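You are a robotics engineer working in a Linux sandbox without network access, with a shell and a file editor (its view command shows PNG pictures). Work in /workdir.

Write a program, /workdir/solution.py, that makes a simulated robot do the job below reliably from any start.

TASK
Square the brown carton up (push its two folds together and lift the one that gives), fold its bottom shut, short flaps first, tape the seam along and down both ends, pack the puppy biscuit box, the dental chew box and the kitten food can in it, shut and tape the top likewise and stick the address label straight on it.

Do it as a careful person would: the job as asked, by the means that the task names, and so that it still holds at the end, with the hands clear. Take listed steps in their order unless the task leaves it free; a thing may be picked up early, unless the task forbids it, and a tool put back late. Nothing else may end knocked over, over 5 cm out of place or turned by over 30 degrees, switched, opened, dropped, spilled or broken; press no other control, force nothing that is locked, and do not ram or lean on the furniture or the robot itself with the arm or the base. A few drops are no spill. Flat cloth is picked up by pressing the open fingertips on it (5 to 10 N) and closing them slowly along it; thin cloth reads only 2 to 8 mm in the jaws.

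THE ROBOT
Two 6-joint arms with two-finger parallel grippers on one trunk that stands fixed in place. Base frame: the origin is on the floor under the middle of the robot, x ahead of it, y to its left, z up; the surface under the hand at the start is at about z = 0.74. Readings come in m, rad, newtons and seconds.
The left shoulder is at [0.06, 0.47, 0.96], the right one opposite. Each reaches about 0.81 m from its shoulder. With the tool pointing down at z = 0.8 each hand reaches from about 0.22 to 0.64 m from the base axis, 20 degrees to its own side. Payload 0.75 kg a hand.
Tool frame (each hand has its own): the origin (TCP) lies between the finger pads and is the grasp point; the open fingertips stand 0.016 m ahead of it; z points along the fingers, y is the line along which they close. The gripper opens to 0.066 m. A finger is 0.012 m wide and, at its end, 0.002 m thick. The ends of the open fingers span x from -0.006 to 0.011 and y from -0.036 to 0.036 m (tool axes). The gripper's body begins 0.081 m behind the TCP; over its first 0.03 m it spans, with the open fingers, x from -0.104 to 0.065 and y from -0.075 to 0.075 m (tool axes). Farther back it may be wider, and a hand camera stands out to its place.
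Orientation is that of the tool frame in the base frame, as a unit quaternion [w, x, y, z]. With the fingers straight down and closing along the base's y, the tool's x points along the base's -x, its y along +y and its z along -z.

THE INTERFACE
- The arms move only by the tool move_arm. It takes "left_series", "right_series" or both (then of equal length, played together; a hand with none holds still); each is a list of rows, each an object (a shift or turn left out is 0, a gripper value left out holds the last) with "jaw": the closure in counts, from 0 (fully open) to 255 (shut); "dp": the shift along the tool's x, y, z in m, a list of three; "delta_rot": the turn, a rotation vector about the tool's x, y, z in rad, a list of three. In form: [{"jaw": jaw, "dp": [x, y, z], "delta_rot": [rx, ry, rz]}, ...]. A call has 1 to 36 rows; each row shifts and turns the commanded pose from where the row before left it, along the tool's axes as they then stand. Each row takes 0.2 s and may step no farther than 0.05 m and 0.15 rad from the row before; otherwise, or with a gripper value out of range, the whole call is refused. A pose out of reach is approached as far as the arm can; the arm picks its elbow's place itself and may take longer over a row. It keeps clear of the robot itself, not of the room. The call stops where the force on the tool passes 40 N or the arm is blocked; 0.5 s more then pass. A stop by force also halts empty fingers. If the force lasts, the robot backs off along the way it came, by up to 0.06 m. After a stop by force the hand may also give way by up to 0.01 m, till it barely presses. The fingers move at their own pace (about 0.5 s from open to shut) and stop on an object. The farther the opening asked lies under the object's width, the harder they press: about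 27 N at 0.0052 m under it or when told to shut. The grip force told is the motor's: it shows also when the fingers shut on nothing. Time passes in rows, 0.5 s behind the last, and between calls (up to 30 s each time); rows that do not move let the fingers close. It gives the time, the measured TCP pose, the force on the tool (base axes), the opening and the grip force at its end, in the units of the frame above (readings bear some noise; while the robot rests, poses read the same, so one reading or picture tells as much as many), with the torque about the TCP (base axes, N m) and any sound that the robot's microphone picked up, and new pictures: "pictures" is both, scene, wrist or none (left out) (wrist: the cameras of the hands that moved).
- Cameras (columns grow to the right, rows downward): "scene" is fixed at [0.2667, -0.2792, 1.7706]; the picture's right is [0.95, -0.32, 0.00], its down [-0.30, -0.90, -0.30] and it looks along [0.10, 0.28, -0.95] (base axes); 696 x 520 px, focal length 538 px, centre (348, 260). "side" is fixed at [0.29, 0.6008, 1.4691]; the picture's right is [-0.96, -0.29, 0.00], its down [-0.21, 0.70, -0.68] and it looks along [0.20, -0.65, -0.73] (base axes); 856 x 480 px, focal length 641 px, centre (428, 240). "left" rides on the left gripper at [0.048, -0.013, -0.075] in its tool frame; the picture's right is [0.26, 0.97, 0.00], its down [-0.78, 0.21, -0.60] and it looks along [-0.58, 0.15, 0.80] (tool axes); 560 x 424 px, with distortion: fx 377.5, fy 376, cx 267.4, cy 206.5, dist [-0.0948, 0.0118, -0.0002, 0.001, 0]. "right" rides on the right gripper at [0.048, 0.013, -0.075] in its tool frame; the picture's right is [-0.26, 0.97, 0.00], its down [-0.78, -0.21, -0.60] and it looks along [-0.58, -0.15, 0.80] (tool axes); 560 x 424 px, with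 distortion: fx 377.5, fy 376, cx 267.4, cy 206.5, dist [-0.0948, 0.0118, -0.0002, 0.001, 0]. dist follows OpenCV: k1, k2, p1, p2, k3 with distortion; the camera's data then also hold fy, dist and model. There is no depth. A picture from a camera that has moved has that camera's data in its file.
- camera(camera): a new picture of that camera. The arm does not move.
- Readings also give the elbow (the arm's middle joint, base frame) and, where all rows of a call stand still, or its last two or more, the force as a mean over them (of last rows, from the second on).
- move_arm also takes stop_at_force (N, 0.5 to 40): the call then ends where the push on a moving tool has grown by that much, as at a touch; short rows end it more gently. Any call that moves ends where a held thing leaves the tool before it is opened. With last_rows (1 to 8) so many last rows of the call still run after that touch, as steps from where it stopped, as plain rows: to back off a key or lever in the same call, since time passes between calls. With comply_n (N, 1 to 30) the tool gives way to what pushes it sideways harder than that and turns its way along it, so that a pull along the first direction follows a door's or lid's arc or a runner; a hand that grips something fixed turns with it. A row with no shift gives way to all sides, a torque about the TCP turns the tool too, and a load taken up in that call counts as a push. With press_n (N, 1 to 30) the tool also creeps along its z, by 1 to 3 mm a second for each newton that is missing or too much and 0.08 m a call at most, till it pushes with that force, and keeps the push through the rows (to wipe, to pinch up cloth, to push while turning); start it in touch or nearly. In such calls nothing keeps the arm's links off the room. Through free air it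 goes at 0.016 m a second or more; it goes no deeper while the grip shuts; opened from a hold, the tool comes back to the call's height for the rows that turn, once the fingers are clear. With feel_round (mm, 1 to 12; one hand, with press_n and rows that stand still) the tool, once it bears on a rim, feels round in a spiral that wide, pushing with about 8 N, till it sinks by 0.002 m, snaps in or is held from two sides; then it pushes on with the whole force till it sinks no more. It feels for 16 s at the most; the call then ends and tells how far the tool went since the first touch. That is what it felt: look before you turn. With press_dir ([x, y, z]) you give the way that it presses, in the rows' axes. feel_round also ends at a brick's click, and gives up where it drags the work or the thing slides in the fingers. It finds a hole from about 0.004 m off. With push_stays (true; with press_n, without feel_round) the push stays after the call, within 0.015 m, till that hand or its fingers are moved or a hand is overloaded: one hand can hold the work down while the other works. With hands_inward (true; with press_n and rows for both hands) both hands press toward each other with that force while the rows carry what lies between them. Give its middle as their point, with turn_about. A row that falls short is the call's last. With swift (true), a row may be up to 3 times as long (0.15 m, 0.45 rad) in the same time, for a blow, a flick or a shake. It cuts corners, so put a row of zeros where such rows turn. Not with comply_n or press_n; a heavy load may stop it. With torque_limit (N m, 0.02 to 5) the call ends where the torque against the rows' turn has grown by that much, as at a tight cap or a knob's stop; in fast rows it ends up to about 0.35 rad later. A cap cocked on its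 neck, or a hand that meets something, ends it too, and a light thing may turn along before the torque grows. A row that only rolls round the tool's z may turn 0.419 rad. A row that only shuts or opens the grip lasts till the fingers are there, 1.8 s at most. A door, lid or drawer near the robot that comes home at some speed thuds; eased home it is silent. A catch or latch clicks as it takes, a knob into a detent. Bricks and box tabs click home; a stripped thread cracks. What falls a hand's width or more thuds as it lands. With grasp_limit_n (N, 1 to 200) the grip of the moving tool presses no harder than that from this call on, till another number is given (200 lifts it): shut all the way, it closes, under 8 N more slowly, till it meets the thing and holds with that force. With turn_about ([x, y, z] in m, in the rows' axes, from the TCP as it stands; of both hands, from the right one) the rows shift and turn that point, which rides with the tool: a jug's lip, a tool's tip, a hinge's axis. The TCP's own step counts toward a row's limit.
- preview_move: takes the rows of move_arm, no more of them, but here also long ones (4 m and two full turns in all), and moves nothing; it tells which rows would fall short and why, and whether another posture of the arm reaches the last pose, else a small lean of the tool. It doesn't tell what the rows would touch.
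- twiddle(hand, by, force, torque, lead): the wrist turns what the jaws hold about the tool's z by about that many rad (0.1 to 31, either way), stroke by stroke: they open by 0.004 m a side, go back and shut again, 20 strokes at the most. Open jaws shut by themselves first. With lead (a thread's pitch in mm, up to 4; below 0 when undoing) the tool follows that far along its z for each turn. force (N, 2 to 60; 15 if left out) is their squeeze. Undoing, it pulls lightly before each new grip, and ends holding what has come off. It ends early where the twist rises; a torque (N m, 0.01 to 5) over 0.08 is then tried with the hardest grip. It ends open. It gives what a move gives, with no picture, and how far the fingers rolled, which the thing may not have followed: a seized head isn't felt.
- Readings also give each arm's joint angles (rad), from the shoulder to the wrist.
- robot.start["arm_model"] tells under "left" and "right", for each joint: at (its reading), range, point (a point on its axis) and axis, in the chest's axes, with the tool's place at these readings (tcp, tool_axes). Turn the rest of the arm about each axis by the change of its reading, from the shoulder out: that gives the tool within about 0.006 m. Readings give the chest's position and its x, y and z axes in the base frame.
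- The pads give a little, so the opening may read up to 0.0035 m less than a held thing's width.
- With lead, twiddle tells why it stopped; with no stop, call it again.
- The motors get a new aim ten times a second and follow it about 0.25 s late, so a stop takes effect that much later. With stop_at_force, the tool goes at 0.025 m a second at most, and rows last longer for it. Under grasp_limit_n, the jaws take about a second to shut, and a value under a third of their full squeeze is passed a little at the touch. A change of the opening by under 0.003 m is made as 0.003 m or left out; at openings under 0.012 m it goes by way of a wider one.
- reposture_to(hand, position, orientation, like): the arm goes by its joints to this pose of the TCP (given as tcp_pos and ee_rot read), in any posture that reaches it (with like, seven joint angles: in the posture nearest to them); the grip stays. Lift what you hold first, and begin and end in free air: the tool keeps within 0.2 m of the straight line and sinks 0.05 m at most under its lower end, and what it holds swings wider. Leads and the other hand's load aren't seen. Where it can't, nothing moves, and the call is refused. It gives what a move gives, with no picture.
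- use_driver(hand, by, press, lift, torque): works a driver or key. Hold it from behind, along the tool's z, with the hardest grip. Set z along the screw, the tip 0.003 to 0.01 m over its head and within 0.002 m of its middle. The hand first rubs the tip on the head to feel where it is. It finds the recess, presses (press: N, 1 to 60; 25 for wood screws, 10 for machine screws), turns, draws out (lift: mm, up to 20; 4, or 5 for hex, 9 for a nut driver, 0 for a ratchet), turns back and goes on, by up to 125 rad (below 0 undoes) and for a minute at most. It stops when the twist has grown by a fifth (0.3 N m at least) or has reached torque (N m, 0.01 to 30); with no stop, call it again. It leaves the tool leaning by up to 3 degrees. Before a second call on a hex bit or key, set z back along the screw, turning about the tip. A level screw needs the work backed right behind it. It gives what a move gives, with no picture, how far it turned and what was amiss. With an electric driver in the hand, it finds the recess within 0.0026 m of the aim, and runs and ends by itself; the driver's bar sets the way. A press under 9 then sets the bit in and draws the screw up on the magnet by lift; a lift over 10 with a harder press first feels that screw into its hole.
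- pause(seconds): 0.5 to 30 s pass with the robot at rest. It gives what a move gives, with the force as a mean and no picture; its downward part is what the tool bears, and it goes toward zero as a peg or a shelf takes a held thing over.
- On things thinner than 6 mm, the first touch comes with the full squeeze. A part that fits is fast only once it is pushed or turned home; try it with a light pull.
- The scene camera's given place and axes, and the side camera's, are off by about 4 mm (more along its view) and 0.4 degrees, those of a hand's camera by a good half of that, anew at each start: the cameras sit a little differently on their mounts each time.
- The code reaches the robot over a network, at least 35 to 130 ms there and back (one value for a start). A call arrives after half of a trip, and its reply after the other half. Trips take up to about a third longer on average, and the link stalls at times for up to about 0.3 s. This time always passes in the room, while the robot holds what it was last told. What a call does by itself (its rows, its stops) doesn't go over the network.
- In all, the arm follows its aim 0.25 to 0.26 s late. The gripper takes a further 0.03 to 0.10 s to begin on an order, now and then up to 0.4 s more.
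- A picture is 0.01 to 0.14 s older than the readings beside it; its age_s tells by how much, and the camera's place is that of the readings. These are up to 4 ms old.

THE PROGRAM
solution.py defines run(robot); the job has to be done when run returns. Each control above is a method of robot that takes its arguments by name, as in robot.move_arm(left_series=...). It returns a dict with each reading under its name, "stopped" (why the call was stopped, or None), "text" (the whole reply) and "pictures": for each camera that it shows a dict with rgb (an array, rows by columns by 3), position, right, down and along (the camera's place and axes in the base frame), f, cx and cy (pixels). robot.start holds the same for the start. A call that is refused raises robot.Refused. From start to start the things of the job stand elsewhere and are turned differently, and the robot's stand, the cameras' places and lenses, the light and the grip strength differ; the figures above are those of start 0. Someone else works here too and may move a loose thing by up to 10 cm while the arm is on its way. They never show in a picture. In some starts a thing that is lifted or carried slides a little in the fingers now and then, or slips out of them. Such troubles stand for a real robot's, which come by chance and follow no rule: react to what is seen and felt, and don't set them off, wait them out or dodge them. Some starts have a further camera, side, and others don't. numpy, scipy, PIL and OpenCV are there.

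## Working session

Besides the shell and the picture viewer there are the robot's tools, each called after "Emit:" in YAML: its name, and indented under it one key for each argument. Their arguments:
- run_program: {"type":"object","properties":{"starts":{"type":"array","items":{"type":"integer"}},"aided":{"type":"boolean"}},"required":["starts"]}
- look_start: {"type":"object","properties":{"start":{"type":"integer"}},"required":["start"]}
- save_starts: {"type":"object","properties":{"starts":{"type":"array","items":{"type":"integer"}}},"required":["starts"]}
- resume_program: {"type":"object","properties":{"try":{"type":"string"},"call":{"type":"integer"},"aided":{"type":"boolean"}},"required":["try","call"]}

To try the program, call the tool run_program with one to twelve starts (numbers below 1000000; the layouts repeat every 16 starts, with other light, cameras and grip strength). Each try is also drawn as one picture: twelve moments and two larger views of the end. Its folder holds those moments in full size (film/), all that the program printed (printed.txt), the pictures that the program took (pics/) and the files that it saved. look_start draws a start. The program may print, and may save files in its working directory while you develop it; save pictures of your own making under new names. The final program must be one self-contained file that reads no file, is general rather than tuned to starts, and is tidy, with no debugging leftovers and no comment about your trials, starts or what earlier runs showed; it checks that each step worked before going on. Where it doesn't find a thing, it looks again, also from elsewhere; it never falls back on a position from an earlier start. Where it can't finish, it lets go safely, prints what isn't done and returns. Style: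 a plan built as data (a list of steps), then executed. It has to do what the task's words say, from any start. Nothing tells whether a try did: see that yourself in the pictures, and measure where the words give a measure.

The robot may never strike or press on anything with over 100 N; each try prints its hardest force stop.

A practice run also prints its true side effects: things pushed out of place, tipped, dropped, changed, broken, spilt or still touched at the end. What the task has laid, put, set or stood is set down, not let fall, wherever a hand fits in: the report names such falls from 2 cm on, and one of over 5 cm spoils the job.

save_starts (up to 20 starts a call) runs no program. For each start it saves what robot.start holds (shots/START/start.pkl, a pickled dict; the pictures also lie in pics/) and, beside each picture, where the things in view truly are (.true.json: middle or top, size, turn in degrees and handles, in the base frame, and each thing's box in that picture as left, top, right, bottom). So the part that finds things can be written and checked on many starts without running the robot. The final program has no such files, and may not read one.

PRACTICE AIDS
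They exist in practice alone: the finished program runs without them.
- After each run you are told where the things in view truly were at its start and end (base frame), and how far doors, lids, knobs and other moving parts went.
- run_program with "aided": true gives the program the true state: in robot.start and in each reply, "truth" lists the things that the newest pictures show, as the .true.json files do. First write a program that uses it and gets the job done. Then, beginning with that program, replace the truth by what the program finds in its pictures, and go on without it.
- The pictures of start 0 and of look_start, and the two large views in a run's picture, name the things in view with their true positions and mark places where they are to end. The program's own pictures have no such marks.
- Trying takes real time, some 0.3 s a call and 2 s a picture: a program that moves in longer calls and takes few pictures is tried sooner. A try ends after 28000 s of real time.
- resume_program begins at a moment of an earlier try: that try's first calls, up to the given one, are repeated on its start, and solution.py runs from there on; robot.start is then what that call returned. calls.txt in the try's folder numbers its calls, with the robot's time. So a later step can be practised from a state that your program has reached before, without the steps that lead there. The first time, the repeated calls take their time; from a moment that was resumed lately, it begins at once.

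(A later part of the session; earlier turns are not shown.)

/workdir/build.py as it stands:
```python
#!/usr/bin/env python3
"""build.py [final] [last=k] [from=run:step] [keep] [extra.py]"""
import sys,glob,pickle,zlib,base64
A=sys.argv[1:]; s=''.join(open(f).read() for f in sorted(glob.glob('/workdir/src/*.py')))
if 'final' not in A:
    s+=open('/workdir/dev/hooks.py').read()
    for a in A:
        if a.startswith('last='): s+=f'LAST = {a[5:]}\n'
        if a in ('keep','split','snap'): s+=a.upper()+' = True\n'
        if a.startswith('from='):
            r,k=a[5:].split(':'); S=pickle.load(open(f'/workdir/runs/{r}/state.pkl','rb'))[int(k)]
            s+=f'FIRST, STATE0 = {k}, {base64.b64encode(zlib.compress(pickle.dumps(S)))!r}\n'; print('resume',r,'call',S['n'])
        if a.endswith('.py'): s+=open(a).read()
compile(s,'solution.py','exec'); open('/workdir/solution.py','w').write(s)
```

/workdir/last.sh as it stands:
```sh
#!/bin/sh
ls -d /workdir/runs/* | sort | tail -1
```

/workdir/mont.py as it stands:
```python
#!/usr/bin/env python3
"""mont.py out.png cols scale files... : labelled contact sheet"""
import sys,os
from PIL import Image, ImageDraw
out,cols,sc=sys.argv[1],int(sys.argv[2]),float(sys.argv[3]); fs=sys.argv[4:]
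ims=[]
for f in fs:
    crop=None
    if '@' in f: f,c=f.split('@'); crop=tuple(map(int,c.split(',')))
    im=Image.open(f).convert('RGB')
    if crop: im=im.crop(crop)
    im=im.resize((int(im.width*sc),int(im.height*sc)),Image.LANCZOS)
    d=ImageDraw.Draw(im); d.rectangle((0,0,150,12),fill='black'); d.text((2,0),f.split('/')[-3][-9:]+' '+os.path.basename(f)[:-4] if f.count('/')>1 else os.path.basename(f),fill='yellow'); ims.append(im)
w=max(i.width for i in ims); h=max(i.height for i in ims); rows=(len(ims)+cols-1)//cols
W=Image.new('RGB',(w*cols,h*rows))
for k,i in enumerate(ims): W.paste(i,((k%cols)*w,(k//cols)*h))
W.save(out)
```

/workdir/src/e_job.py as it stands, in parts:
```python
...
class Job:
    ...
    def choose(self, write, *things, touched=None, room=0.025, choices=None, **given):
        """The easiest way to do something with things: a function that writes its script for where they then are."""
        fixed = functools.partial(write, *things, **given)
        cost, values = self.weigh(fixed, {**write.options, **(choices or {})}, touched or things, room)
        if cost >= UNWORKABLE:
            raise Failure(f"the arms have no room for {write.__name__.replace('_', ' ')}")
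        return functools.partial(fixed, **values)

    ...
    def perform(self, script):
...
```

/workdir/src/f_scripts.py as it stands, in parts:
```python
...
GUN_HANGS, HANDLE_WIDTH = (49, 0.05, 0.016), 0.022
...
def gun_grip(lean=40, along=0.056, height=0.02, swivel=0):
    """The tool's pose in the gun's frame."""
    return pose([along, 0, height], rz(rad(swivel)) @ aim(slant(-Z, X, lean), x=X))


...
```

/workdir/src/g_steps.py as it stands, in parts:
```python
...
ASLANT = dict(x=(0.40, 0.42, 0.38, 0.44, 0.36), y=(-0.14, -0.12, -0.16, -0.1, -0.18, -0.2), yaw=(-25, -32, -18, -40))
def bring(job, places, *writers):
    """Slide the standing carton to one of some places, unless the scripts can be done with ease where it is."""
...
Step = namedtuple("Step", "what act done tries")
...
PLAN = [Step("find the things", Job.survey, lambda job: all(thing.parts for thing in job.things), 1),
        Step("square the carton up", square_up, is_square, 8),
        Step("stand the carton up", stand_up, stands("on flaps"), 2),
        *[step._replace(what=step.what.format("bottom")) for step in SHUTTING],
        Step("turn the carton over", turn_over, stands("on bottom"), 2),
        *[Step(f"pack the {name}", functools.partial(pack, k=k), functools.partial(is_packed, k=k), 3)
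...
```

```bash
cd /workdir; d=$(./last.sh); cut -c1-190 $d/log.txt | sed 's/^   \.//'
```

```text
STEP 3 fold the short flaps of the bottom [102] t=0
  plan write 0.0 
  plan folding_short_flaps 0.0 
[104] l[397,-24,991] m[0,-1,0] F[-3,4,0] w0 r[406,-298,990] m[-2,0,1] F[2,-1,0] w0 C[315,-159,876] y-88 t90 wall=88  
[106] l[398,-73,995] m[1,1,4] F[4,-4,0] w0 r[404,-246,995] m[0,0,0] F[0,1,-2] w0 C[313,-160,876] y-88 t90 wall=88 lb=73 rb=73  
  see[111] brown carton q0.76/1 [398,-160] [-88,88,71,0,70,-1] err[-1,0,1] 0.1 | C[313,-160,876] y-88 t90 wall=88 lb=73 rb=73 
STEP 4 shut and tape the bottom [111] t=193.6
  plan write 0.6 x:0.38
  plan shifting 0.9 
[113] r[311,-163,976] m[-2,0,-1] F[0,-1,1] w45 C[313,-160,876] y-88 t90 wall=88 lb=73 rb=73  
[114] r[343,-220,976] m[-1,-1,-1] F[-4,-2,0] w2 C[341,-219,877] y-26 t90 wall=88 lb=73 rb=73  
[115] r[343,-220,976] m[-1,0,-2] F[-1,0,0] w45 C[341,-219,876] y-26 t90 wall=88 lb=73 rb=73  
[116] r[343,-220,1036] m[-3,-1,0] F[0,-1,-2] w45 C[341,-219,876] y-26 t90 wall=88 lb=73 rb=73  
  see[121] brown carton q0.76/1 [380,-144] [-26,87,71,0,71,0] err[-2,-1,1] 0.1 | C[341,-219,876] y-26 t90 wall=88 lb=73 rb=73 
  plan write 0.5 left_swivel:15
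  plan folding_long_flaps 0.1 left_swivel:15
[123] l[394,-81,1034] m[0,0,0] F[1,0,2] w0 C[341,-219,876] y-26 t90 wall=88 lb=73 rb=73  
[125] l[365,-133,980] m[5,0,38] F[-1,3,14] w0 r[320,-143,1044] m[-2,2,5] F[0,1,0] w0 C[329,-262,875] y-27 t90 wall=90 bb=8 bt=-15 ft=11 lb=76 rb=73  
[127] l[365,-133,980] m[5,0,39] F[2,0,15] w0 r[373,-209,1034] m[-2,1,5] F[-1,0,7] w0 C[329,-262,875] y-27 t90 wall=90 bb=8 bt=-15 ft=11 lb=76 rb=73  
   TXT 128 stopped in row 11 (right hand): the force on the tool passed its limit at 40 N (the readings are from after the stop); the commanded pose is now the m
[128] l[377,-128,1020] m[0,0,0] F[-1,2,2] w0 r[391,-171,1035] m[0,0,0] F[0,-1,1] w0 C[337,-246,876] y-26 t90 wall=90 bb=7 bt=-3 fb=8 lb=73 rb=73  
Trouble, trying to shut and tape the bottom: a move was stopped (stopped in row 11 (right hand): the force on the tool passed its limit at 40 N (the readings are from after the stop); the co
[129] l[377,-128,1080] m[-3,1,22] F[1,0,-1] w0 r[391,-171,1095] m[-3,-2,8] F[0,0,-2] w0 C[338,-243,876] y-25 t90 wall=88 bt=-5 ft=3 lb=73 rb=73  
  see[137] brown carton q0.75/1 [374,-165] [-24,88,72,1,73,1] err[-2,0,1] 0.7 | C[338,-243,876] y-25 t90 wall=88 bt=-5 ft=3 lb=73 rb=73 
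  plan write 1.7 left_swivel:15
  plan write 0.6 x:0.38
  plan folding_long_flaps 0.1 left_swivel:15
[139] l[385,-103,1034] m[1,0,-1] F[1,-1,0] w0 C[338,-243,876] y-25 t90 wall=88 bt=-5 ft=3 lb=73 rb=73  
[141] l[359,-155,980] m[5,2,36] F[0,2,15] w0 r[314,-165,1044] m[-2,2,1] F[-1,-1,-2] w0 C[322,-277,874] y-27 t90 wall=91 bb=11 bt=-15 ft=14 lb=84 rb=73  
[143] l[359,-155,980] m[5,1,38] F[0,2,13] w0 r[369,-229,1034] m[1,0,4] F[-2,1,6] w0 C[322,-277,874] y-27 t90 wall=91 bb=11 bt=-15 ft=14 lb=84 rb=73  
   TXT 144 stopped in row 7 (right hand): the force on the tool passed its limit at 40 N (the readings are from after the stop); the commanded pose is now the me
[144] l[369,-151,1021] m[0,0,0] F[0,3,0] w0 r[380,-217,1042] m[0,0,0] F[1,-2,2] w0 C[327,-271,876] y-26 t90 wall=90 bb=6 bt=-9 fb=7 ft=9 lb=73 rb=73  
Trouble, trying to shut and tape the bottom: a move was stopped (stopped in row 7 (right hand): the force on the tool passed its limit at 40 N (the readings are from after the stop); the com
[145] l[369,-151,1081] m[-2,1,19] F[0,0,-2] w0 r[380,-217,1102] m[-2,-1,5] F[0,2,-2] w0 C[329,-267,876] y-25 t90 wall=90 bt=-7 ft=6 lb=73 rb=73  
  see[153] brown carton q0.74/1 [364,-189] [-25,90,72,0,73,1] err[-2,0,1] 0.0 | C[329,-267,876] y-25 t90 wall=90 bt=-7 ft=6 lb=73 rb=73 
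NOT DONE shut and tape the bottom
END [153] t=301.5
```

```bash
cd /workdir; cat > dev/x3.py <<'E'


def trial(job):
    carton, gun = job.carton, job.gun
    bring(job, ASLANT, folding_long_flaps, holding_shut, functools.partial(taping, gun=gun, grip=gun_grip(*GUN_HANGS)))
def trial2(job):
    global SPLIT, SNAP
    SPLIT = SNAP = True
    job.perform(job.choose(folding_long_flaps, job.carton)()[:12])
PLAN[4:] = [Step('trial', trial, lambda job: True, 1), Step('trial', trial2, lambda job: True, 1)]
E
./build.py from=096_start7:4 dev/x3.py
```

```text
resume 096_start7 call 111
```

Emit:
resume_program:
  try: "096_start7"
  call: 111
  aided: true

```text
start 7: the program ran to its end; ended at 238 s after 33 calls; force stops 0; side effects: wj carton left bottom is still touched; wj carton front bottom is still touched; wj carton back bottom is still touched; picture: runs/097_start7/film.png
truly, at the start (base frame, m): brown carton middle [0.444, -0.113, 0.742], turned -96.0 degrees; puppy biscuit box middle [0.48, 0.149, 0.759], turned 88.0 degrees; brown carton inside top [0.4, -0.109, 0.828], turned -96.0 degrees; dental chew box middle [0.335, 0.221, 0.756], turned 1.0 degrees; kitten food can middle [0.356, 0.087, 0.759], turned 114.0 degrees; address label middle [0.595, 0.13, 0.815], turned -105.0 degrees; blue ball middle [0.389, 0.301, 0.762], turned -90.0 degrees; orange ball middle [0.327, 0.301, 0.762], turned -90.0 degrees; brown carton front bottom flap middle [0.351, -0.104, 0.742], turned to 0.0 degrees (shut 90.0, open 0.0); brown carton left bottom flap middle [0.358, -0.069, 0.749], turned to 0.0 degrees (shut 90.0, open 0.0); brown carton back bottom flap middle [0.335, -0.273, 0.752], turned to 0.0 degrees (shut 90.0, open 0.0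); brown carton left wall middle [0.448, -0.078, 0.749], turned to 2.0 degrees (shut 90.0, open 0.0); yellow ball middle [0.389, 0.363, 0.762], turned -90.0 degrees; thumb nut middle [0.47, 0.27, 0.747], turned -90.0 degrees; green ball middle [0.327, 0.363, 0.762], turned -90.0 degrees; ball stand middle [0.358, 0.332, 0.744], turned -90.0 degrees
truly, at the end (base frame, m): brown carton middle [0.332, -0.245, 0.876], turned -27.0 degrees; puppy biscuit box middle [0.48, 0.149, 0.759], turned 88.0 degrees; brown carton inside top [0.371, -0.167, 0.919], turned -27.0 degrees; dental chew box middle [0.335, 0.221, 0.756], turned 1.0 degrees; kitten food can middle [0.356, 0.087, 0.759], turned 114.0 degrees; address label middle [0.595, 0.13, 0.815], turned -105.0 degrees; brown carton left bottom flap middle [0.302, -0.132, 0.926], turned to 83.5 degrees (shut 90.0, open 0.0); brown carton back bottom flap middle [0.409, -0.095, 0.966], turned to 9.0 degrees (shut 90.0, open 0.0); brown carton left wall middle [0.263, -0.113, 0.874], turned to 89.4 degrees (shut 90.0, open 0.0); brown carton front bottom flap middle [0.337, -0.234, 0.968], turned to 14.0 degrees (shut 90.0, open 0.0); brown carton back wall middle [0.412, -0.091, 0.872], turned to 90.6 degrees (shut 90.0, open 0.0); brown carton right bottom flap middle [0.444, -0.203, 0.93], turned to 77.3 degrees (shut 90.0, open 0.0); brown carton left top flap middle [0.262, -0.114, 0.784], turned to -0.3 degrees (shut 90.0, open 0.0); brown carton front top flap middle [0.335, -0.24, 0.782], turned to 9.7 degrees (shut 90.0, open 0.0); brown carton right wall middle [0.481, -0.223, 0.874], turned to 89.4 degrees (shut 90.0, open 0.0); brown carton back top flap middle [0.417, -0.079, 0.781], turned to -19.8 degrees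 (shut 90.0, open 0.0)
truly, parts that move: brown carton front bottom flap turns from 90 (shut) to 0 (open) degrees: 0 at the start, -0.4 to 14 on the way, 14 at the end; brown carton left bottom flap turns from 90 (shut) to 0 (open) degrees: 0 at the start, 0 to 131.3 on the way, 83.5 at the end; brown carton back bottom flap turns from 90 (shut) to 0 (open) degrees: 0 at the start, -0.4 to 9.9 on the way, 9 at the end; brown carton left wall turns from 90 (shut) to 0 (open) degrees: 2 at the start, 2 to 90 on the way, 89.4 at the end; brown carton right bottom flap turns from 90 (shut) to 0 (open) degrees: -0 at the start, -0 to 130 on the way, 77.3 at the end; brown carton right wall turns from 90 (shut) to 0 (open) degrees: 88 at the start, 87.7 to 90 on the way, 89.4 at the end; brown carton back wall turns from 90 (shut) to 0 (open) degrees: 92 at the start, 90 to 92.3 on the way, 90.6 at the end; brown carton left top flap turns from 90 (shut) to 0 (open) degrees: 0 at the start, -0.3 to 0 on the way, -0.3 at the end
```

```bash
cd /workdir; d=$(./last.sh); cut -c1-190 $d/log.txt | sed 's/^   \.//' | tail -n +9; ls $d/pics/*side.png | wc -l;  ./mont.py v/m.png 4 0.8 $(ls $d/pics/*side.png | tail -12 | head -8 | sed 's/$/@250,60,700,400/')
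```

```text
  plan write 0.4 left_swivel:15
STEP 5 trial [121] t=209.7
  plan folding_long_flaps 0.1 left_swivel:15
[123] l[394,-79,1034] m[-1,-1,-1] F[-1,-1,1] w0 C[341,-219,876] y-26 t90 wall=88 lb=73 rb=73  
[125] l[394,-79,1022] m[0,-1,7] F[2,-2,13] w0 C[341,-219,876] y-26 t90 wall=88 lb=73 rb=73  
[127] l[386,-97,1021] m[1,0,7] F[1,3,18] w0 C[344,-227,876] y-26 t90 wall=90 bb=8 bt=-4 lb=73 rb=73  
[129] l[378,-112,1016] m[2,2,10] F[-2,6,21] w0 C[337,-241,875] y-27 t90 wall=90 bb=8 bt=-14 ft=12 lb=73 rb=73  
[131] l[378,-112,1016] m[1,1,10] F[-2,8,21] w0 r[320,-142,970] m[-1,0,-1] F[1,0,2] w0 C[337,-241,875] y-27 t90 wall=90 bb=8 bt=-15 ft=13 lb=73 rb=73  
[133] l[378,-112,1016] m[1,1,9] F[0,6,20] w0 r[419,-190,970] m[-2,1,-1] F[-3,-2,0] w0 C[337,-242,875] y-27 t90 wall=90 bb=8 bt=-15 ft=13 lb=73 rb=73  
[135] l[378,-112,1016] m[0,-1,9] F[1,1,20] w0 r[419,-190,915] m[5,6,25] F[-4,-1,29] w0 C[334,-245,874] y-27 t91 wall=90 bb=8 bt=-18 fb=8 ft=14 lb=73 rb=80  
[137] l[378,-112,1016] m[-1,-2,9] F[2,3,20] w0 r[419,-190,970] m[-1,-1,1] F[-1,0,-2] w0 C[333,-243,876] y-27 t91 wall=90 bb=10 bt=-19 ft=8 lb=73 rb=78  
[139] l[378,-112,1016] m[-1,-2,9] F[1,3,20] w0 r[320,-142,970] m[-2,0,2] F[2,2,0] w0 C[333,-243,876] y-27 t91 wall=90 bb=10 bt=-19 ft=8 lb=73 rb=78  
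[141] l[378,-112,1016] m[-1,-2,7] F[1,6,21] w0 r[320,-142,915] m[2,7,20] F[-4,-4,28] w0 C[332,-244,876] y-27 t91 wall=90 bb=9 bt=-20 fb=13 ft=9 lb=83 rb=77  
[143] l[372,-125,1008] m[7,7,17] F[-6,18,19] w0 r[320,-142,915] m[3,7,20] F[-5,-5,26] w0 C[332,-245,876] y-27 t91 wall=89 bb=9 bt=-20 fb=14 ft=10 lb=83 rb=77  
ALL DONE
END [144] t=238.0
13
```

View /workdir/v/m.png

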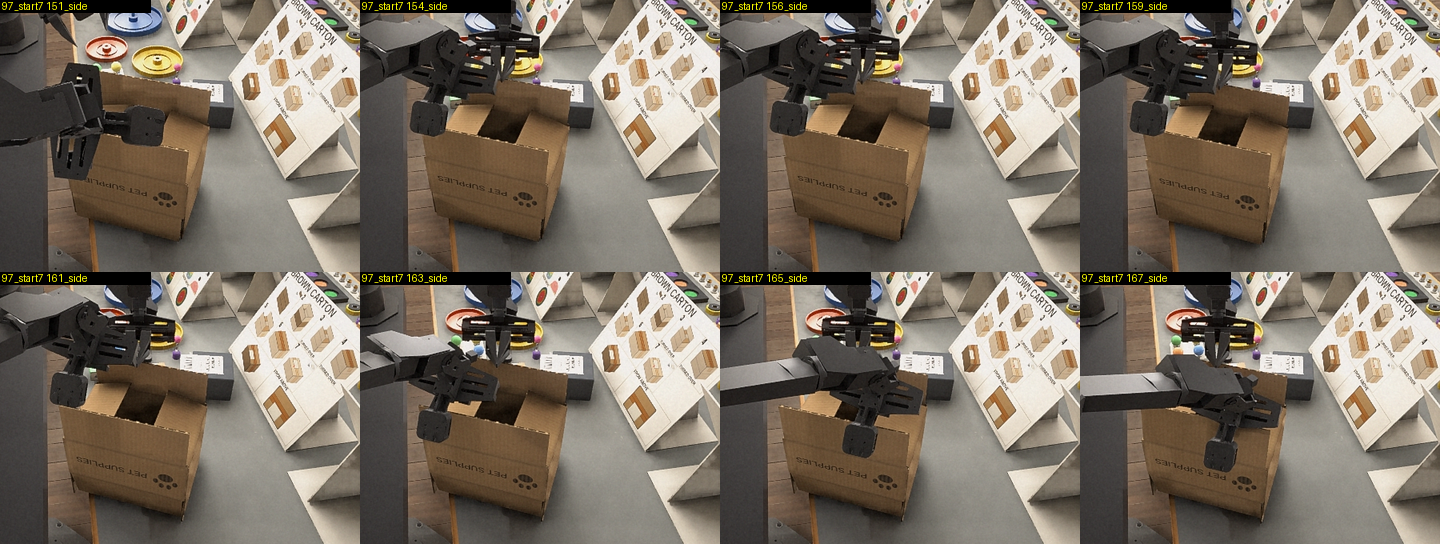

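```bash
cd /workdir; wc -l src/*; cat src/a_base.py src/b_arm.py
```

```text
  164 src/a_base.py
  355 src/b_arm.py
  182 src/c_eyes.py
  324 src/d_things.py
  248 src/e_job.py
  416 src/f_scripts.py
  202 src/g_steps.py
 1891 total
"""Squares up a flat carton, shuts and tapes its bottom, packs it, shuts and tapes its top and labels it."""
import copy
import functools
import itertools
import math
from collections import namedtuple

import cv2
import numpy as np
from scipy.ndimage import gaussian_filter1d, maximum_filter1d
from scipy.spatial.transform import Rotation

# ---------------------------------------------------------------- geometry

X, Y, Z = np.eye(3)
TABLE = 0.74
rad, deg = np.radians, np.degrees


class Failure(Exception):
    """Something could not be done."""


def vec(*a):
    return np.array(a, float)


def unit(v):
    v = np.asarray(v, float)
    return v / np.linalg.norm(v, axis=-1, keepdims=True)


def rot(v):
    return cv2.Rodrigues(np.asarray(v, float))[0]


def rotvec(R):
    return Rotation.from_matrix(R).as_rotvec()


def rx(a):
    c, s = math.cos(a), math.sin(a)
    return np.array([[1.0, 0, 0], [0, c, -s], [0, s, c]])


def ry(a):
    c, s = math.cos(a), math.sin(a)
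    return np.array([[c, 0, s], [0, 1.0, 0], [-s, 0, c]])


def rz(a):
    c, s = math.cos(a), math.sin(a)
    return np.array([[c, -s, 0], [s, c, 0], [0, 0, 1.0]])


def pose(p=(0, 0, 0), R=None):
    T = np.eye(4)
    T[:3, 3] = p
    if R is not None:
        T[:3, :3] = R
    return T


def spot(x, y, yaw):
    """A frame on the table."""
    return pose([x, y, TABLE], rz(yaw))


def inv(T):
    return pose(-T[:3, :3].T @ T[:3, 3], T[:3, :3].T)


def apply(T, pts):
    return np.asarray(pts, float) @ T[:3, :3].T + T[:3, 3]


def shifted(T, by):
    return pose(T[:3, 3] + by, T[:3, :3])


def aim(z, y=None, x=None):
    """Axes with z as given and y (or x) as near as may be to the one given."""
    z = unit(z)
    x = unit(np.cross(y, z) if y is not None else np.asarray(x, float) - z * np.dot(x, z))
    return np.column_stack([x, np.cross(z, x), z])


def slant(away, toward, angle):
    """The direction that is turned by an angle in degrees from one axis toward another."""
    return away * math.cos(rad(angle)) + toward * math.sin(rad(angle))


def between(A, B, s):
    return pose(A[:3, 3] + s * (B[:3, 3] - A[:3, 3]), A[:3, :3] @ rot(s * rotvec(A[:3, :3].T @ B[:3, :3])))


def gap(A, B):
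    """The distance and the angle between two poses."""
    cosine = (np.sum(A[:3, :3] * B[:3, :3]) - 1) / 2
    return np.linalg.norm(B[:3, 3] - A[:3, 3]), math.acos(min(1, max(-1, cosine)))


def wrap(a, period=2 * math.pi):
    return (a + period / 2) % period - period / 2


Part = namedtuple("Part", "T half colour round")


def block(x, y, z, colour="any"):
    """A block between the given bounds."""
    low, high = np.array([x, y, z], float).T
    return Part(pose((low + high) / 2), np.abs(high - low) / 2, colour, False)


def drum(x, y, radius, z, colour="any"):
    """An upright cylinder."""
    return Part(pose([x, y, (z[0] + z[1]) / 2]), vec(radius, radius, (z[1] - z[0]) / 2), colour, True)


def placed(T, parts):
    return [part._replace(T=T @ part.T) for part in parts]


def skin(parts, step):
    """Points all over the parts' faces."""
    points = []
    for part in parts:
        grid = np.stack(np.meshgrid(*[np.linspace(-1, 1, math.ceil(2 * h / step) + 1) for h in part.half]), -1)
        grid = grid[np.abs(grid).max(-1) == 1]
        if part.round:
            grid[:, :2] /= np.maximum(np.linalg.norm(grid[:, :2], axis=1, keepdims=True), 1)
        points.append(apply(part.T, grid * part.half))
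    return np.vstack(points)


class Solid:
    """Parts stacked for quick reckoning."""

    def __init__(self, parts):
        self.T, self.half, self.colour, self.round = (np.array(column) for column in zip(*parts))

    def distances(self, pts):
        """How near the points come to each part; below 0 inside it."""
        local = np.abs((pts - self.T[:, None, :3, 3]) @ self.T[:, :3, :3])
        local[self.round, :, 0] = np.hypot(local[self.round, :, 0], local[self.round, :, 1])
        local[self.round, :, 1] = 0
        out = local - self.half[:, None]
        deepest = np.maximum(np.maximum(out[..., 0], out[..., 1]), out[..., 2]).min(1)
        np.maximum(out, 0, out=out)
        return np.sqrt(np.einsum("pnk,pnk->pn", out, out).min(1)) + np.minimum(deepest, 0)

    def entries(self, eye, rays):
        """How far each unit ray runs before it enters each part."""
        start = (eye - self.T[:, None, :3, 3]) @ self.T[:, :3, :3]
        way = rays @ self.T[:, :3, :3] + 1e-12
        half = np.maximum(self.half[:, None] - 0.0002, 0.0001)
        first, second = (-half - start) / way, (half - start) / way
        near, far = np.minimum(first, second).max(-1), np.maximum(first, second).min(-1)
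        for k in np.flatnonzero(self.round):
            a, b = (way[k, :, :2] ** 2).sum(-1), way[k, :, :2] @ start[k, 0, :2]
            root = np.sqrt(np.maximum(b * b - a * (start[k, 0, :2] @ start[k, 0, :2] - half[k, 0, 0] ** 2), 0))
            near[k], far[k] = np.maximum(near[k], (-b - root) / a), np.minimum(far[k], (root - b) / a)
        return np.where((near < far) & (far > 0), near, np.inf)


# ---------------------------------------------------------------- the arms

HANDS = ("left", "right")
SIDE = {"left": 1, "right": -1}
OTHER = {"left": "right", "right": "left"}
SHOULDER = {hand: vec(0.06, 0.47 * side, 0.96) for hand, side in SIDE.items()}
MIRROR = {"left": vec(-1, 1, 1, -1, 1, -1), "right": np.ones(6)}
UPPER, UPPER_BEND, FORE, HAND, TIP = 0.3059, 0.1974, 0.3, 0.1998, 0.016
LIMITS = np.array([[-3.05, 3.05], [-1.81, 1.22], [0.26, 3.1], [-3.05, 3.05], [0.08, 2.19], [-3.05, 3.05]])
OPEN, SHUT, FULL_GRIP = 0.066, 0.0, 200
STIFFNESS = vec(80, 225, 165, 65, 85, 28)
FRICTION = vec(4.2, 4.0, 4.0, 2.0, 1.8, 4.8) / 1000
FRICTION_PER_LOAD = vec(0, 0.48, 0.4, 0, 0, 0)
SAG = np.array([[0, 11, 0, 0, 0, 0], [0, 24, 19, 0, 0, 0], [0, 19, 9, 35, 24, 0]]) / 1000
STAND = [block((-0.4, 0.175), (-0.62, 0.62), (0.7, 0.835))] + [drum(0.06, 0.47 * side, 0.075, (0.8, 1.0))
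                                                                for side in SIDE.values()]
GRIPPER = {hand: [block((-0.035, 0.022), (-0.075, 0.075), (-0.098, -0.073)),
                  block((0.02, 0.063), (-0.013 * side - 0.014, -0.013 * side + 0.014), (-0.09, -0.068)),
                  block((-0.105, -0.04), (-0.027, 0.027), (-0.14, -0.097)),
                  block((-0.035, 0.032), (-0.032, 0.032), (-0.215, -0.098))] for hand, side in SIDE.items()}
GRIPPER_SKIN = {hand: skin(parts, 0.017) for hand, parts in GRIPPER.items()}
LINK = [block((-0.035, 0.035), (-0.035, 0.035), (0, FORE))]
LINK_SKIN = skin(LINK, 0.04)
FINGER_SKIN = np.array([(x * min(0.003 + 0.32 * back, 0.023), y * min(0.002 + 0.37 * back, 0.025), TIP - back)
                        for back in np.arange(0, 0.09, 0.008) for x in (-1, 1) for y in (0, 1)])


def tip(point, R):
    """The tool pose with axes R whose fingertips are at the point."""
    return pose(np.asarray(point, float) - TIP * R[:, 2], R)


def fingers(opening):
    one = FINGER_SKIN + opening / 2 * Y
    return np.vstack([one, one * vec(1, -1, 1)])


def forward(hand, q):
    """Tool pose, elbow and wrist for six joint angles (counted as on the right arm)."""
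    elbow = SHOULDER[hand] + UPPER * (rz(q[0]) @ ry(q[1] + UPPER_BEND))[:, 2]
    R = rz(q[0]) @ ry(q[1] + q[2])
    wrist = elbow + FORE * R[:, 2]
    R = R @ rz(q[3]) @ ry(q[4]) @ rz(q[5])
    return pose(wrist + HAND * R[:, 2], R), elbow, wrist


def solve(hand, T):
    """The joint angles for a tool pose, with the elbow up and the wrist bent forward, and how far they keep from
    their nearest limit: below 0 where the pose is out of reach."""
    w = T[:3, 3] - HAND * T[:3, 2] - SHOULDER[hand]
    far = math.hypot(*w)
    d = min(max(far, 0.05), UPPER + FORE - 0.0001)
    q0 = math.atan2(w[1], w[0])
    lean = math.atan2(math.hypot(w[0], w[1]), w[2]) - math.acos((UPPER ** 2 + d * d - FORE ** 2) / (2 * UPPER * d))
    q1 = lean - UPPER_BEND
    q2 = math.acos((d * d - UPPER ** 2 - FORE ** 2) / (2 * UPPER * FORE)) + UPPER_BEND
    M = (rz(q0) @ ry(q1 + q2)).T @ T[:3, :3]
    q = vec(q0, q1, q2, math.atan2(M[1, 2], M[0, 2]), math.acos(min(1, max(-1, M[2, 2]))),
            math.atan2(M[2, 1], -M[2, 0]))
    return q, min((q - LIMITS[:, 0]).min(), (LIMITS[:, 1] - q).min()) - 10 * abs(far - d)


def posture(hand, T):
    q, slack = solve(hand, T)
    if slack <= 0:
        raise Failure(f"the {hand} arm cannot reach {T[:3, 3].round(3)}")
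    return q


def links(hand, q):
    """The frames of the tool, the forearm and the upper arm."""
    T, elbow, wrist = forward(hand, q)
    level = rz(q[0])
    return T, pose(elbow, level @ ry(q[1] + q[2])), pose(SHOULDER[hand], level @ ry(q[1] + UPPER_BEND))


def arm_parts(hand, q, opening):
    T, fore, upper = links(hand, q)
    jaws = [block((-wide, wide), (-opening / 2 - wide, opening / 2 + wide), z)
            for wide, z in ((0.012, (-0.012, TIP)), (0.024, (-0.073, -0.012)))]
    return placed(T, GRIPPER[hand] + jaws) + placed(fore, LINK) + placed(upper, LINK)


def arm_skin(hand, q, opening):
    """Points on the fingers, and on the rest of the hand and the forearm."""
    T, fore, _ = links(hand, q)
    return apply(T, fingers(opening)), np.vstack([apply(T, GRIPPER_SKIN[hand]), apply(fore, LINK_SKIN)])


def levers(hand, q):
    """The tool pose, the points where weights act and a function that gives the joint torques of a force."""
    T, elbow, wrist = forward(hand, q)
    level, fore = rz(q[0])[:, 1], rz(q[0]) @ ry(q[1] + q[2])
    axes = np.array([Z, level, level, fore[:, 2], (fore @ rz(q[3]))[:, 1], T[:3, 2]])
    pivots = np.array([SHOULDER[hand], SHOULDER[hand], elbow, wrist, wrist, wrist])
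    return T, (elbow, wrist, T[:3, 3]), lambda point, force: (np.cross(axes, point - pivots)) @ force


class Load:
    """What a hand carries: a thing in whose frame the tool has the pose grip, and the point with which it touches."""

    def __init__(self, thing=None, grip=np.eye(4), share=1.0, touch=None):
        self.thing, self.grip = thing, grip
        self.parts = placed(inv(grip), thing.own) if thing else []
        self.skin = skin(self.parts, 0.02) if thing else np.zeros((0, 3))
        self.mass, self.centre = (share * thing.mass, apply(inv(grip), thing.centre)) if thing else (0.0, 0 * Z)
        self.touch = TIP * Z if touch is None else apply(inv(grip), touch)


class Arm:
    """One soft arm. It leads each wanted pose by the sag and the friction of its joints, and by the wanted push."""

    def __init__(self, hand, reading):
        self.hand, self.opening, self.load, self.anchored = hand, OPEN, Load(), False
        self.zero, self.flex, self.play, self.way = np.zeros((4, 6))
        self.read(reading)
        self.sent = self.read_pose
        self.stay()

    def read(self, reading):
        h = self.hand
        w, x, y, z = reading[h + "_ee_rot"]
        self.read_pose = pose(reading[h + "_tcp_pos"], Rotation.from_quat([x, y, z, w]).as_matrix())
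        self.joints = np.array(reading[h + "_joint angles"])[[0, 1, 3, 4, 5, 6]] * MIRROR[h]
        self.width = reading[h + "_width"]

    def weight_lag(self, q):
        T, points, torque = levers(self.hand, q)
        lag = sum(sag * torque(point, Z) for sag, point in zip(SAG, points))
        return lag + torque(apply(T, self.load.centre), 9.81 * self.load.mass * Z) / STIFFNESS

    def error(self, lag):
        """How far the joints truly stand from their readings."""
        return self.zero - self.flex * lag - self.play * np.tanh(lag / 0.0005)

    @property
    def true_joints(self):
        return self.joints + self.error(self.weight_lag(self.joints))

    @property
    def pose(self):
        return forward(self.hand, self.true_joints)[0]

    @property
    def miss(self):
        """How far the point that touches stands from its goal."""
        return apply(self.pose, self.load.touch) - apply(self.goal, self.load.touch)

    def stay(self):
        """Want the pose that the arm has now."""
        self.q, self.goal, self.push, self.offset = self.true_joints, self.pose, np.zeros(3), np.zeros(3)

    def feel(self):
        """From now on allow for where the surface truly is along the push, and steer against the miss across it."""
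        way = self.push / max(np.linalg.norm(self.push), 1e-9)
        steered = self.offset - 0.7 * self.miss
        self.offset = np.clip(steered + way * (way @ (self.miss - steered)), -0.015, 0.015)

    def skin(self, q):
        return np.vstack([*arm_skin(self.hand, q, self.opening), apply(forward(self.hand, q)[0], self.load.skin)])

    def parts(self, q):
        return arm_parts(self.hand, q, self.opening) + placed(forward(self.hand, q)[0], self.load.parts)

    def lead(self, q, way, push):
        """The pose to command so that the joints come to q and the hand pushes as wanted."""
        T, _, torque = levers(self.hand, q)
        lag = self.weight_lag(q)
        friction = way * (FRICTION + FRICTION_PER_LOAD * np.abs(lag))
        give = torque(apply(T, self.load.touch), push) / STIFFNESS
        return forward(self.hand, q - self.error(lag) + lag + friction + give)[0]

    def follow(self, stations):
        """The commanded poses and openings along a list of (pose, push, opening), and the state that they end in."""
        commands, q, way = [], self.q, self.way
        for T, push, opening in stations:
            last, wanted = q, shifted(T, self.offset)
            if max(gap(forward(self.hand, q)[0], wanted)) > 1e-6:
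                q = posture(self.hand, wanted)
            if np.abs(q - last).max() > 1.5:
                raise Failure(f"the {self.hand} wrist would have to swing round")
            way = np.clip(way + (q - last) / 0.002, -1, 1)
            commands.append((self.lead(q, way, push), opening))
        return commands, (T, q, way, push)


def route(arm, goal, obstacles, margin=0.03):
    """Joint angles at the corners of a way to the goal posture that keeps clear of the obstacles."""
    solid, random = Solid(obstacles), np.random.default_rng(0)
    ends = np.minimum(solid.distances(arm.skin(arm.q)), solid.distances(arm.skin(goal)))
    needed = np.minimum(margin, ends - 0.002 - 0.15 * np.abs(ends))

    def free(q):
        ahead = UPPER * math.sin(q[1] + UPPER_BEND) + FORE * math.sin(q[1] + q[2])
        return ahead > 0.03 and q[1] + q[2] > 1.1 and (solid.distances(arm.skin(q)) >= needed).all()

    def clear(a, b):
        steps = np.linspace(0, 1, int(np.abs(b - a).max() / 0.05) + 2)[1:-1]
        return all(free(a + s * (b - a)) for s in random.permutation(steps))

    if clear(arm.q, goal):
        return [arm.q, goal]
    trees = [[arm.q]], [[goal]]
    for attempt in range(1500):
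        wish = arm.q + random.random(6) * (goal - arm.q) + random.normal(size=6) * (0.2 + attempt / 1000)
        wish = np.clip(wish, LIMITS[:, 0] + 0.1, LIMITS[:, 1] - 0.1)
        grown, other = trees[attempt % 2], trees[1 - attempt % 2]
        near = min(grown, key=lambda way: np.abs(way[-1] - wish).sum())
        new = near[-1] + (wish - near[-1]) * min(1, 0.7 / np.abs(wish - near[-1]).max())
        if not (free(new) and clear(near[-1], new)):
            continue
        grown.append(near + [new])
        near = min(other, key=lambda way: np.abs(way[-1] - new).sum())
        if clear(new, near[-1]):
            corners = (grown[-1] + near[::-1])[::-1 if attempt % 2 else 1]
            way = corners[:1]
            while len(corners) > 1:
                reach = next(k for k in range(len(corners) - 1, 0, -1) if k == 1 or clear(corners[0], corners[k]))
                corners = corners[reach:]
                way.append(corners[0])
            return way
    raise Failure(f"the {arm.hand} arm finds no free way")


def paced(hand, corners, pace):
    """Joint angles, one set for each row, along the corners of a way."""
    rows = []
    for a, b in zip(corners, corners[1:]):
        fine = np.linspace(a, b, int(np.abs(b - a).max() / 0.02) + 2)
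        poses = [forward(hand, q)[0] for q in fine]
        gaps = np.array([gap(A, B) for A, B in zip(poses, poses[1:])]) / vec(0.042, 0.13)
        length = np.append(0, np.cumsum(np.maximum(gaps.max(1), np.abs(fine[1] - fine[0]).max() / 0.2))) / pace
        marks = np.linspace(0, length[-1], math.ceil(length[-1] + 1e-9) + 1)[1:]
        rows += [a + s * (b - a) for s in np.interp(marks, length, np.linspace(0, 1, len(fine)))] + [b]
    return rows[:-1]


def path_from(start, poses):
    """The poses of a way; they are given as one pose, as a list of poses or as a shift."""
    if not isinstance(poses, np.ndarray):
        return [start, *poses]
    return [start, poses if poses.ndim == 2 else shifted(start, poses)]


def lay_out(stations, left=(), right=(), push=None, jaws=None, speed=0.025, turn=0.1, dwell=0):
    """Add a leg to the hands' stations, one for each row.

    The hands go together through their poses, at a speed and a turn per row, and then rest for some rows.
    push gives a hand the force (N) that it is to exert from now on, jaws its opening (m).
    """
    paths = {hand: path_from(stations[hand][-1][0], poses) for hand, poses in zip(HANDS, (left, right))}
    count = max(2, *map(len, paths.values())) + dwell
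    paths = {hand: path + path[-1:] * (count - len(path)) for hand, path in paths.items()}
    pushes = {hand: (way[-1][1], np.asarray((push or {}).get(hand, way[-1][1]), float))
              for hand, way in stations.items()}
    openings = {hand: (jaws or {}).get(hand, way[-1][2]) for hand, way in stations.items()}
    for k in range(count - 1):
        rows = max(max(d / speed, a / turn) for d, a in [gap(path[k], path[k + 1]) for path in paths.values()])
        if k == 0:
            rows = max(rows, *(np.linalg.norm(b - a) / 3 for a, b in pushes.values()))
        rows = max(1, math.ceil(rows - 1e-4))
        for s, (hand, (a, b)) in itertools.product(np.arange(1, rows + 1) / rows, pushes.items()):
            stations[hand].append((between(paths[hand][k], paths[hand][k + 1], s), b if k else a + s * (b - a),
                                   openings[hand]))


class Robot:
    """Both arms. Each call has rows for both, since an idle hand would let its push go."""

    def __init__(self, link):
        self.link, self.heard, self.grip_limit = link, "", FULL_GRIP
        self.arm = {hand: Arm(hand, link.start) for hand in HANDS}
        self.left, self.right = self.arm["left"], self.arm["right"]

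    def call(self, control, **arguments):
        try:
            reading = getattr(self.link, control)(**arguments)
        except self.link.Refused as refusal:
            raise Failure(f"the robot refused a move ({refusal})") from refusal
        for arm in self.arm.values():
            arm.read(reading)
        self.heard += reading["text"]
        return reading

    def move(self, *legs, may_stop=False):
        """Carry out legs (see lay_out) in one sweep. Returns whether they ran to their end."""
        stations = {hand: [(arm.goal, arm.push, arm.opening)] for hand, arm in self.arm.items()}
        for leg in legs:
            lay_out(stations, **leg)
        commands, ends = zip(*(self.arm[hand].follow(stations[hand][1:]) for hand in HANDS))
        stopped = self.play(commands)
        for (hand, arm), end in zip(self.arm.items(), ends):
            if not stopped:
                arm.goal, arm.q, arm.way, arm.push = end
                continue
            arm.sent, arm.anchored = arm.read_pose, False
            if any(hand in leg or hand in leg.get("push", ()) for leg in legs):
                arm.stay()
        if stopped and not may_stop:
            raise Failure(f"a move was stopped ({stopped})")
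        return not stopped

    def play(self, commands):
        """Send both hands' commanded poses and openings as rows. Returns why they were stopped, or None."""
        rows = [[(arm.sent, arm.opening) for arm in self.arm.values()]]
        for row in zip(*commands):
            pairs = [(A, B, opening) for (A, _), (B, opening) in zip(rows[-1], row)]
            pieces = math.ceil(max(max(d / 0.049, a / 0.148, 1) for d, a in [gap(A, B) for A, B, _ in pairs]))
            rows += [[(between(A, B, (k + 1) / pieces), opening) for A, B, opening in pairs] for k in range(pieces)]
        for first in range(0, len(rows) - 1, 36):
            series = {}
            for arm, own in zip(self.arm.values(), zip(*rows[first:first + 37])):
                steps = [(inv(A) @ B, opening) for (A, _), (B, opening) in zip(own, own[1:])]
                series[arm.hand + "_series"] = [
                    {"jaw": round(255 * (1 - opening / OPEN)), "dp": D[:3, 3].round(7).tolist(),
                     "delta_rot": rotvec(D[:3, :3]).round(7).tolist()} for D, opening in steps]
                arm.sent, arm.opening = own[-1]
            reading = self.call("move_arm", grasp_limit_n=self.grip_limit, **series)
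            if reading["stopped"] or "approached as far" in reading["text"]:
                return reading["stopped"] or "out of reach"
        return None

    def anchor(self, hand):
        """In free air: go to the goal by the joints, after which the commanded pose is known exactly."""
        arm = self.arm[hand]
        arm.push, arm.anchored = np.zeros(3), True
        arm.sent = arm.lead(arm.q, arm.way, arm.push)
        x, y, z, w = Rotation.from_matrix(arm.sent[:3, :3]).as_quat().tolist()
        self.call("reposture_to", hand=hand, position=arm.sent[:3, 3].tolist(), orientation=[w, x, y, z],
                  like=np.insert(arm.q * MIRROR[hand], 2, 0.0).tolist())

    def travel(self, obstacles, goals, jaws=None):
        """Take hands through free air to their goals, round the obstacles and each other."""
        ends, rows = {hand: posture(hand, T) for hand, T in goals.items()}, {}
        order = sorted(ends, key=lambda hand: -self.apart({hand: ends[hand]}))
        for hand in order:
            arm, other = self.arm[hand], self.arm[OTHER[hand]]
            arm.offset, arm.opening = np.zeros(3), (jaws or {}).get(hand, arm.opening)
            beside = other.parts(ends[other.hand] if other.hand in rows else other.q)
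            rows[hand] = paced(hand, route(arm, ends[hand], obstacles + beside), 0.5 if arm.load.parts else 1)
        together = all(self.apart({hand: way[min(k, len(way) - 1)] for hand, way in rows.items()}) > 0.04
                       for k in range(max(map(len, rows.values()))))
        for hands in [order] if together else [[hand] for hand in order]:
            self.move(dict({hand: [forward(hand, q)[0] for q in rows[hand]] for hand in hands}, speed=1, turn=1))
        for hand in order:
            arm = self.arm[hand]
            if (not arm.anchored or np.linalg.norm(arm.miss) > 0.015) and not self.arm[OTHER[hand]].push.any():
                self.anchor(hand)

    def apart(self, joints):
        """The room between the arms, with some of them at other joint angles."""
        left, right = (joints.get(hand, self.arm[hand].q) for hand in HANDS)
        return Solid(self.right.parts(right)).distances(self.left.skin(left)).min()
```

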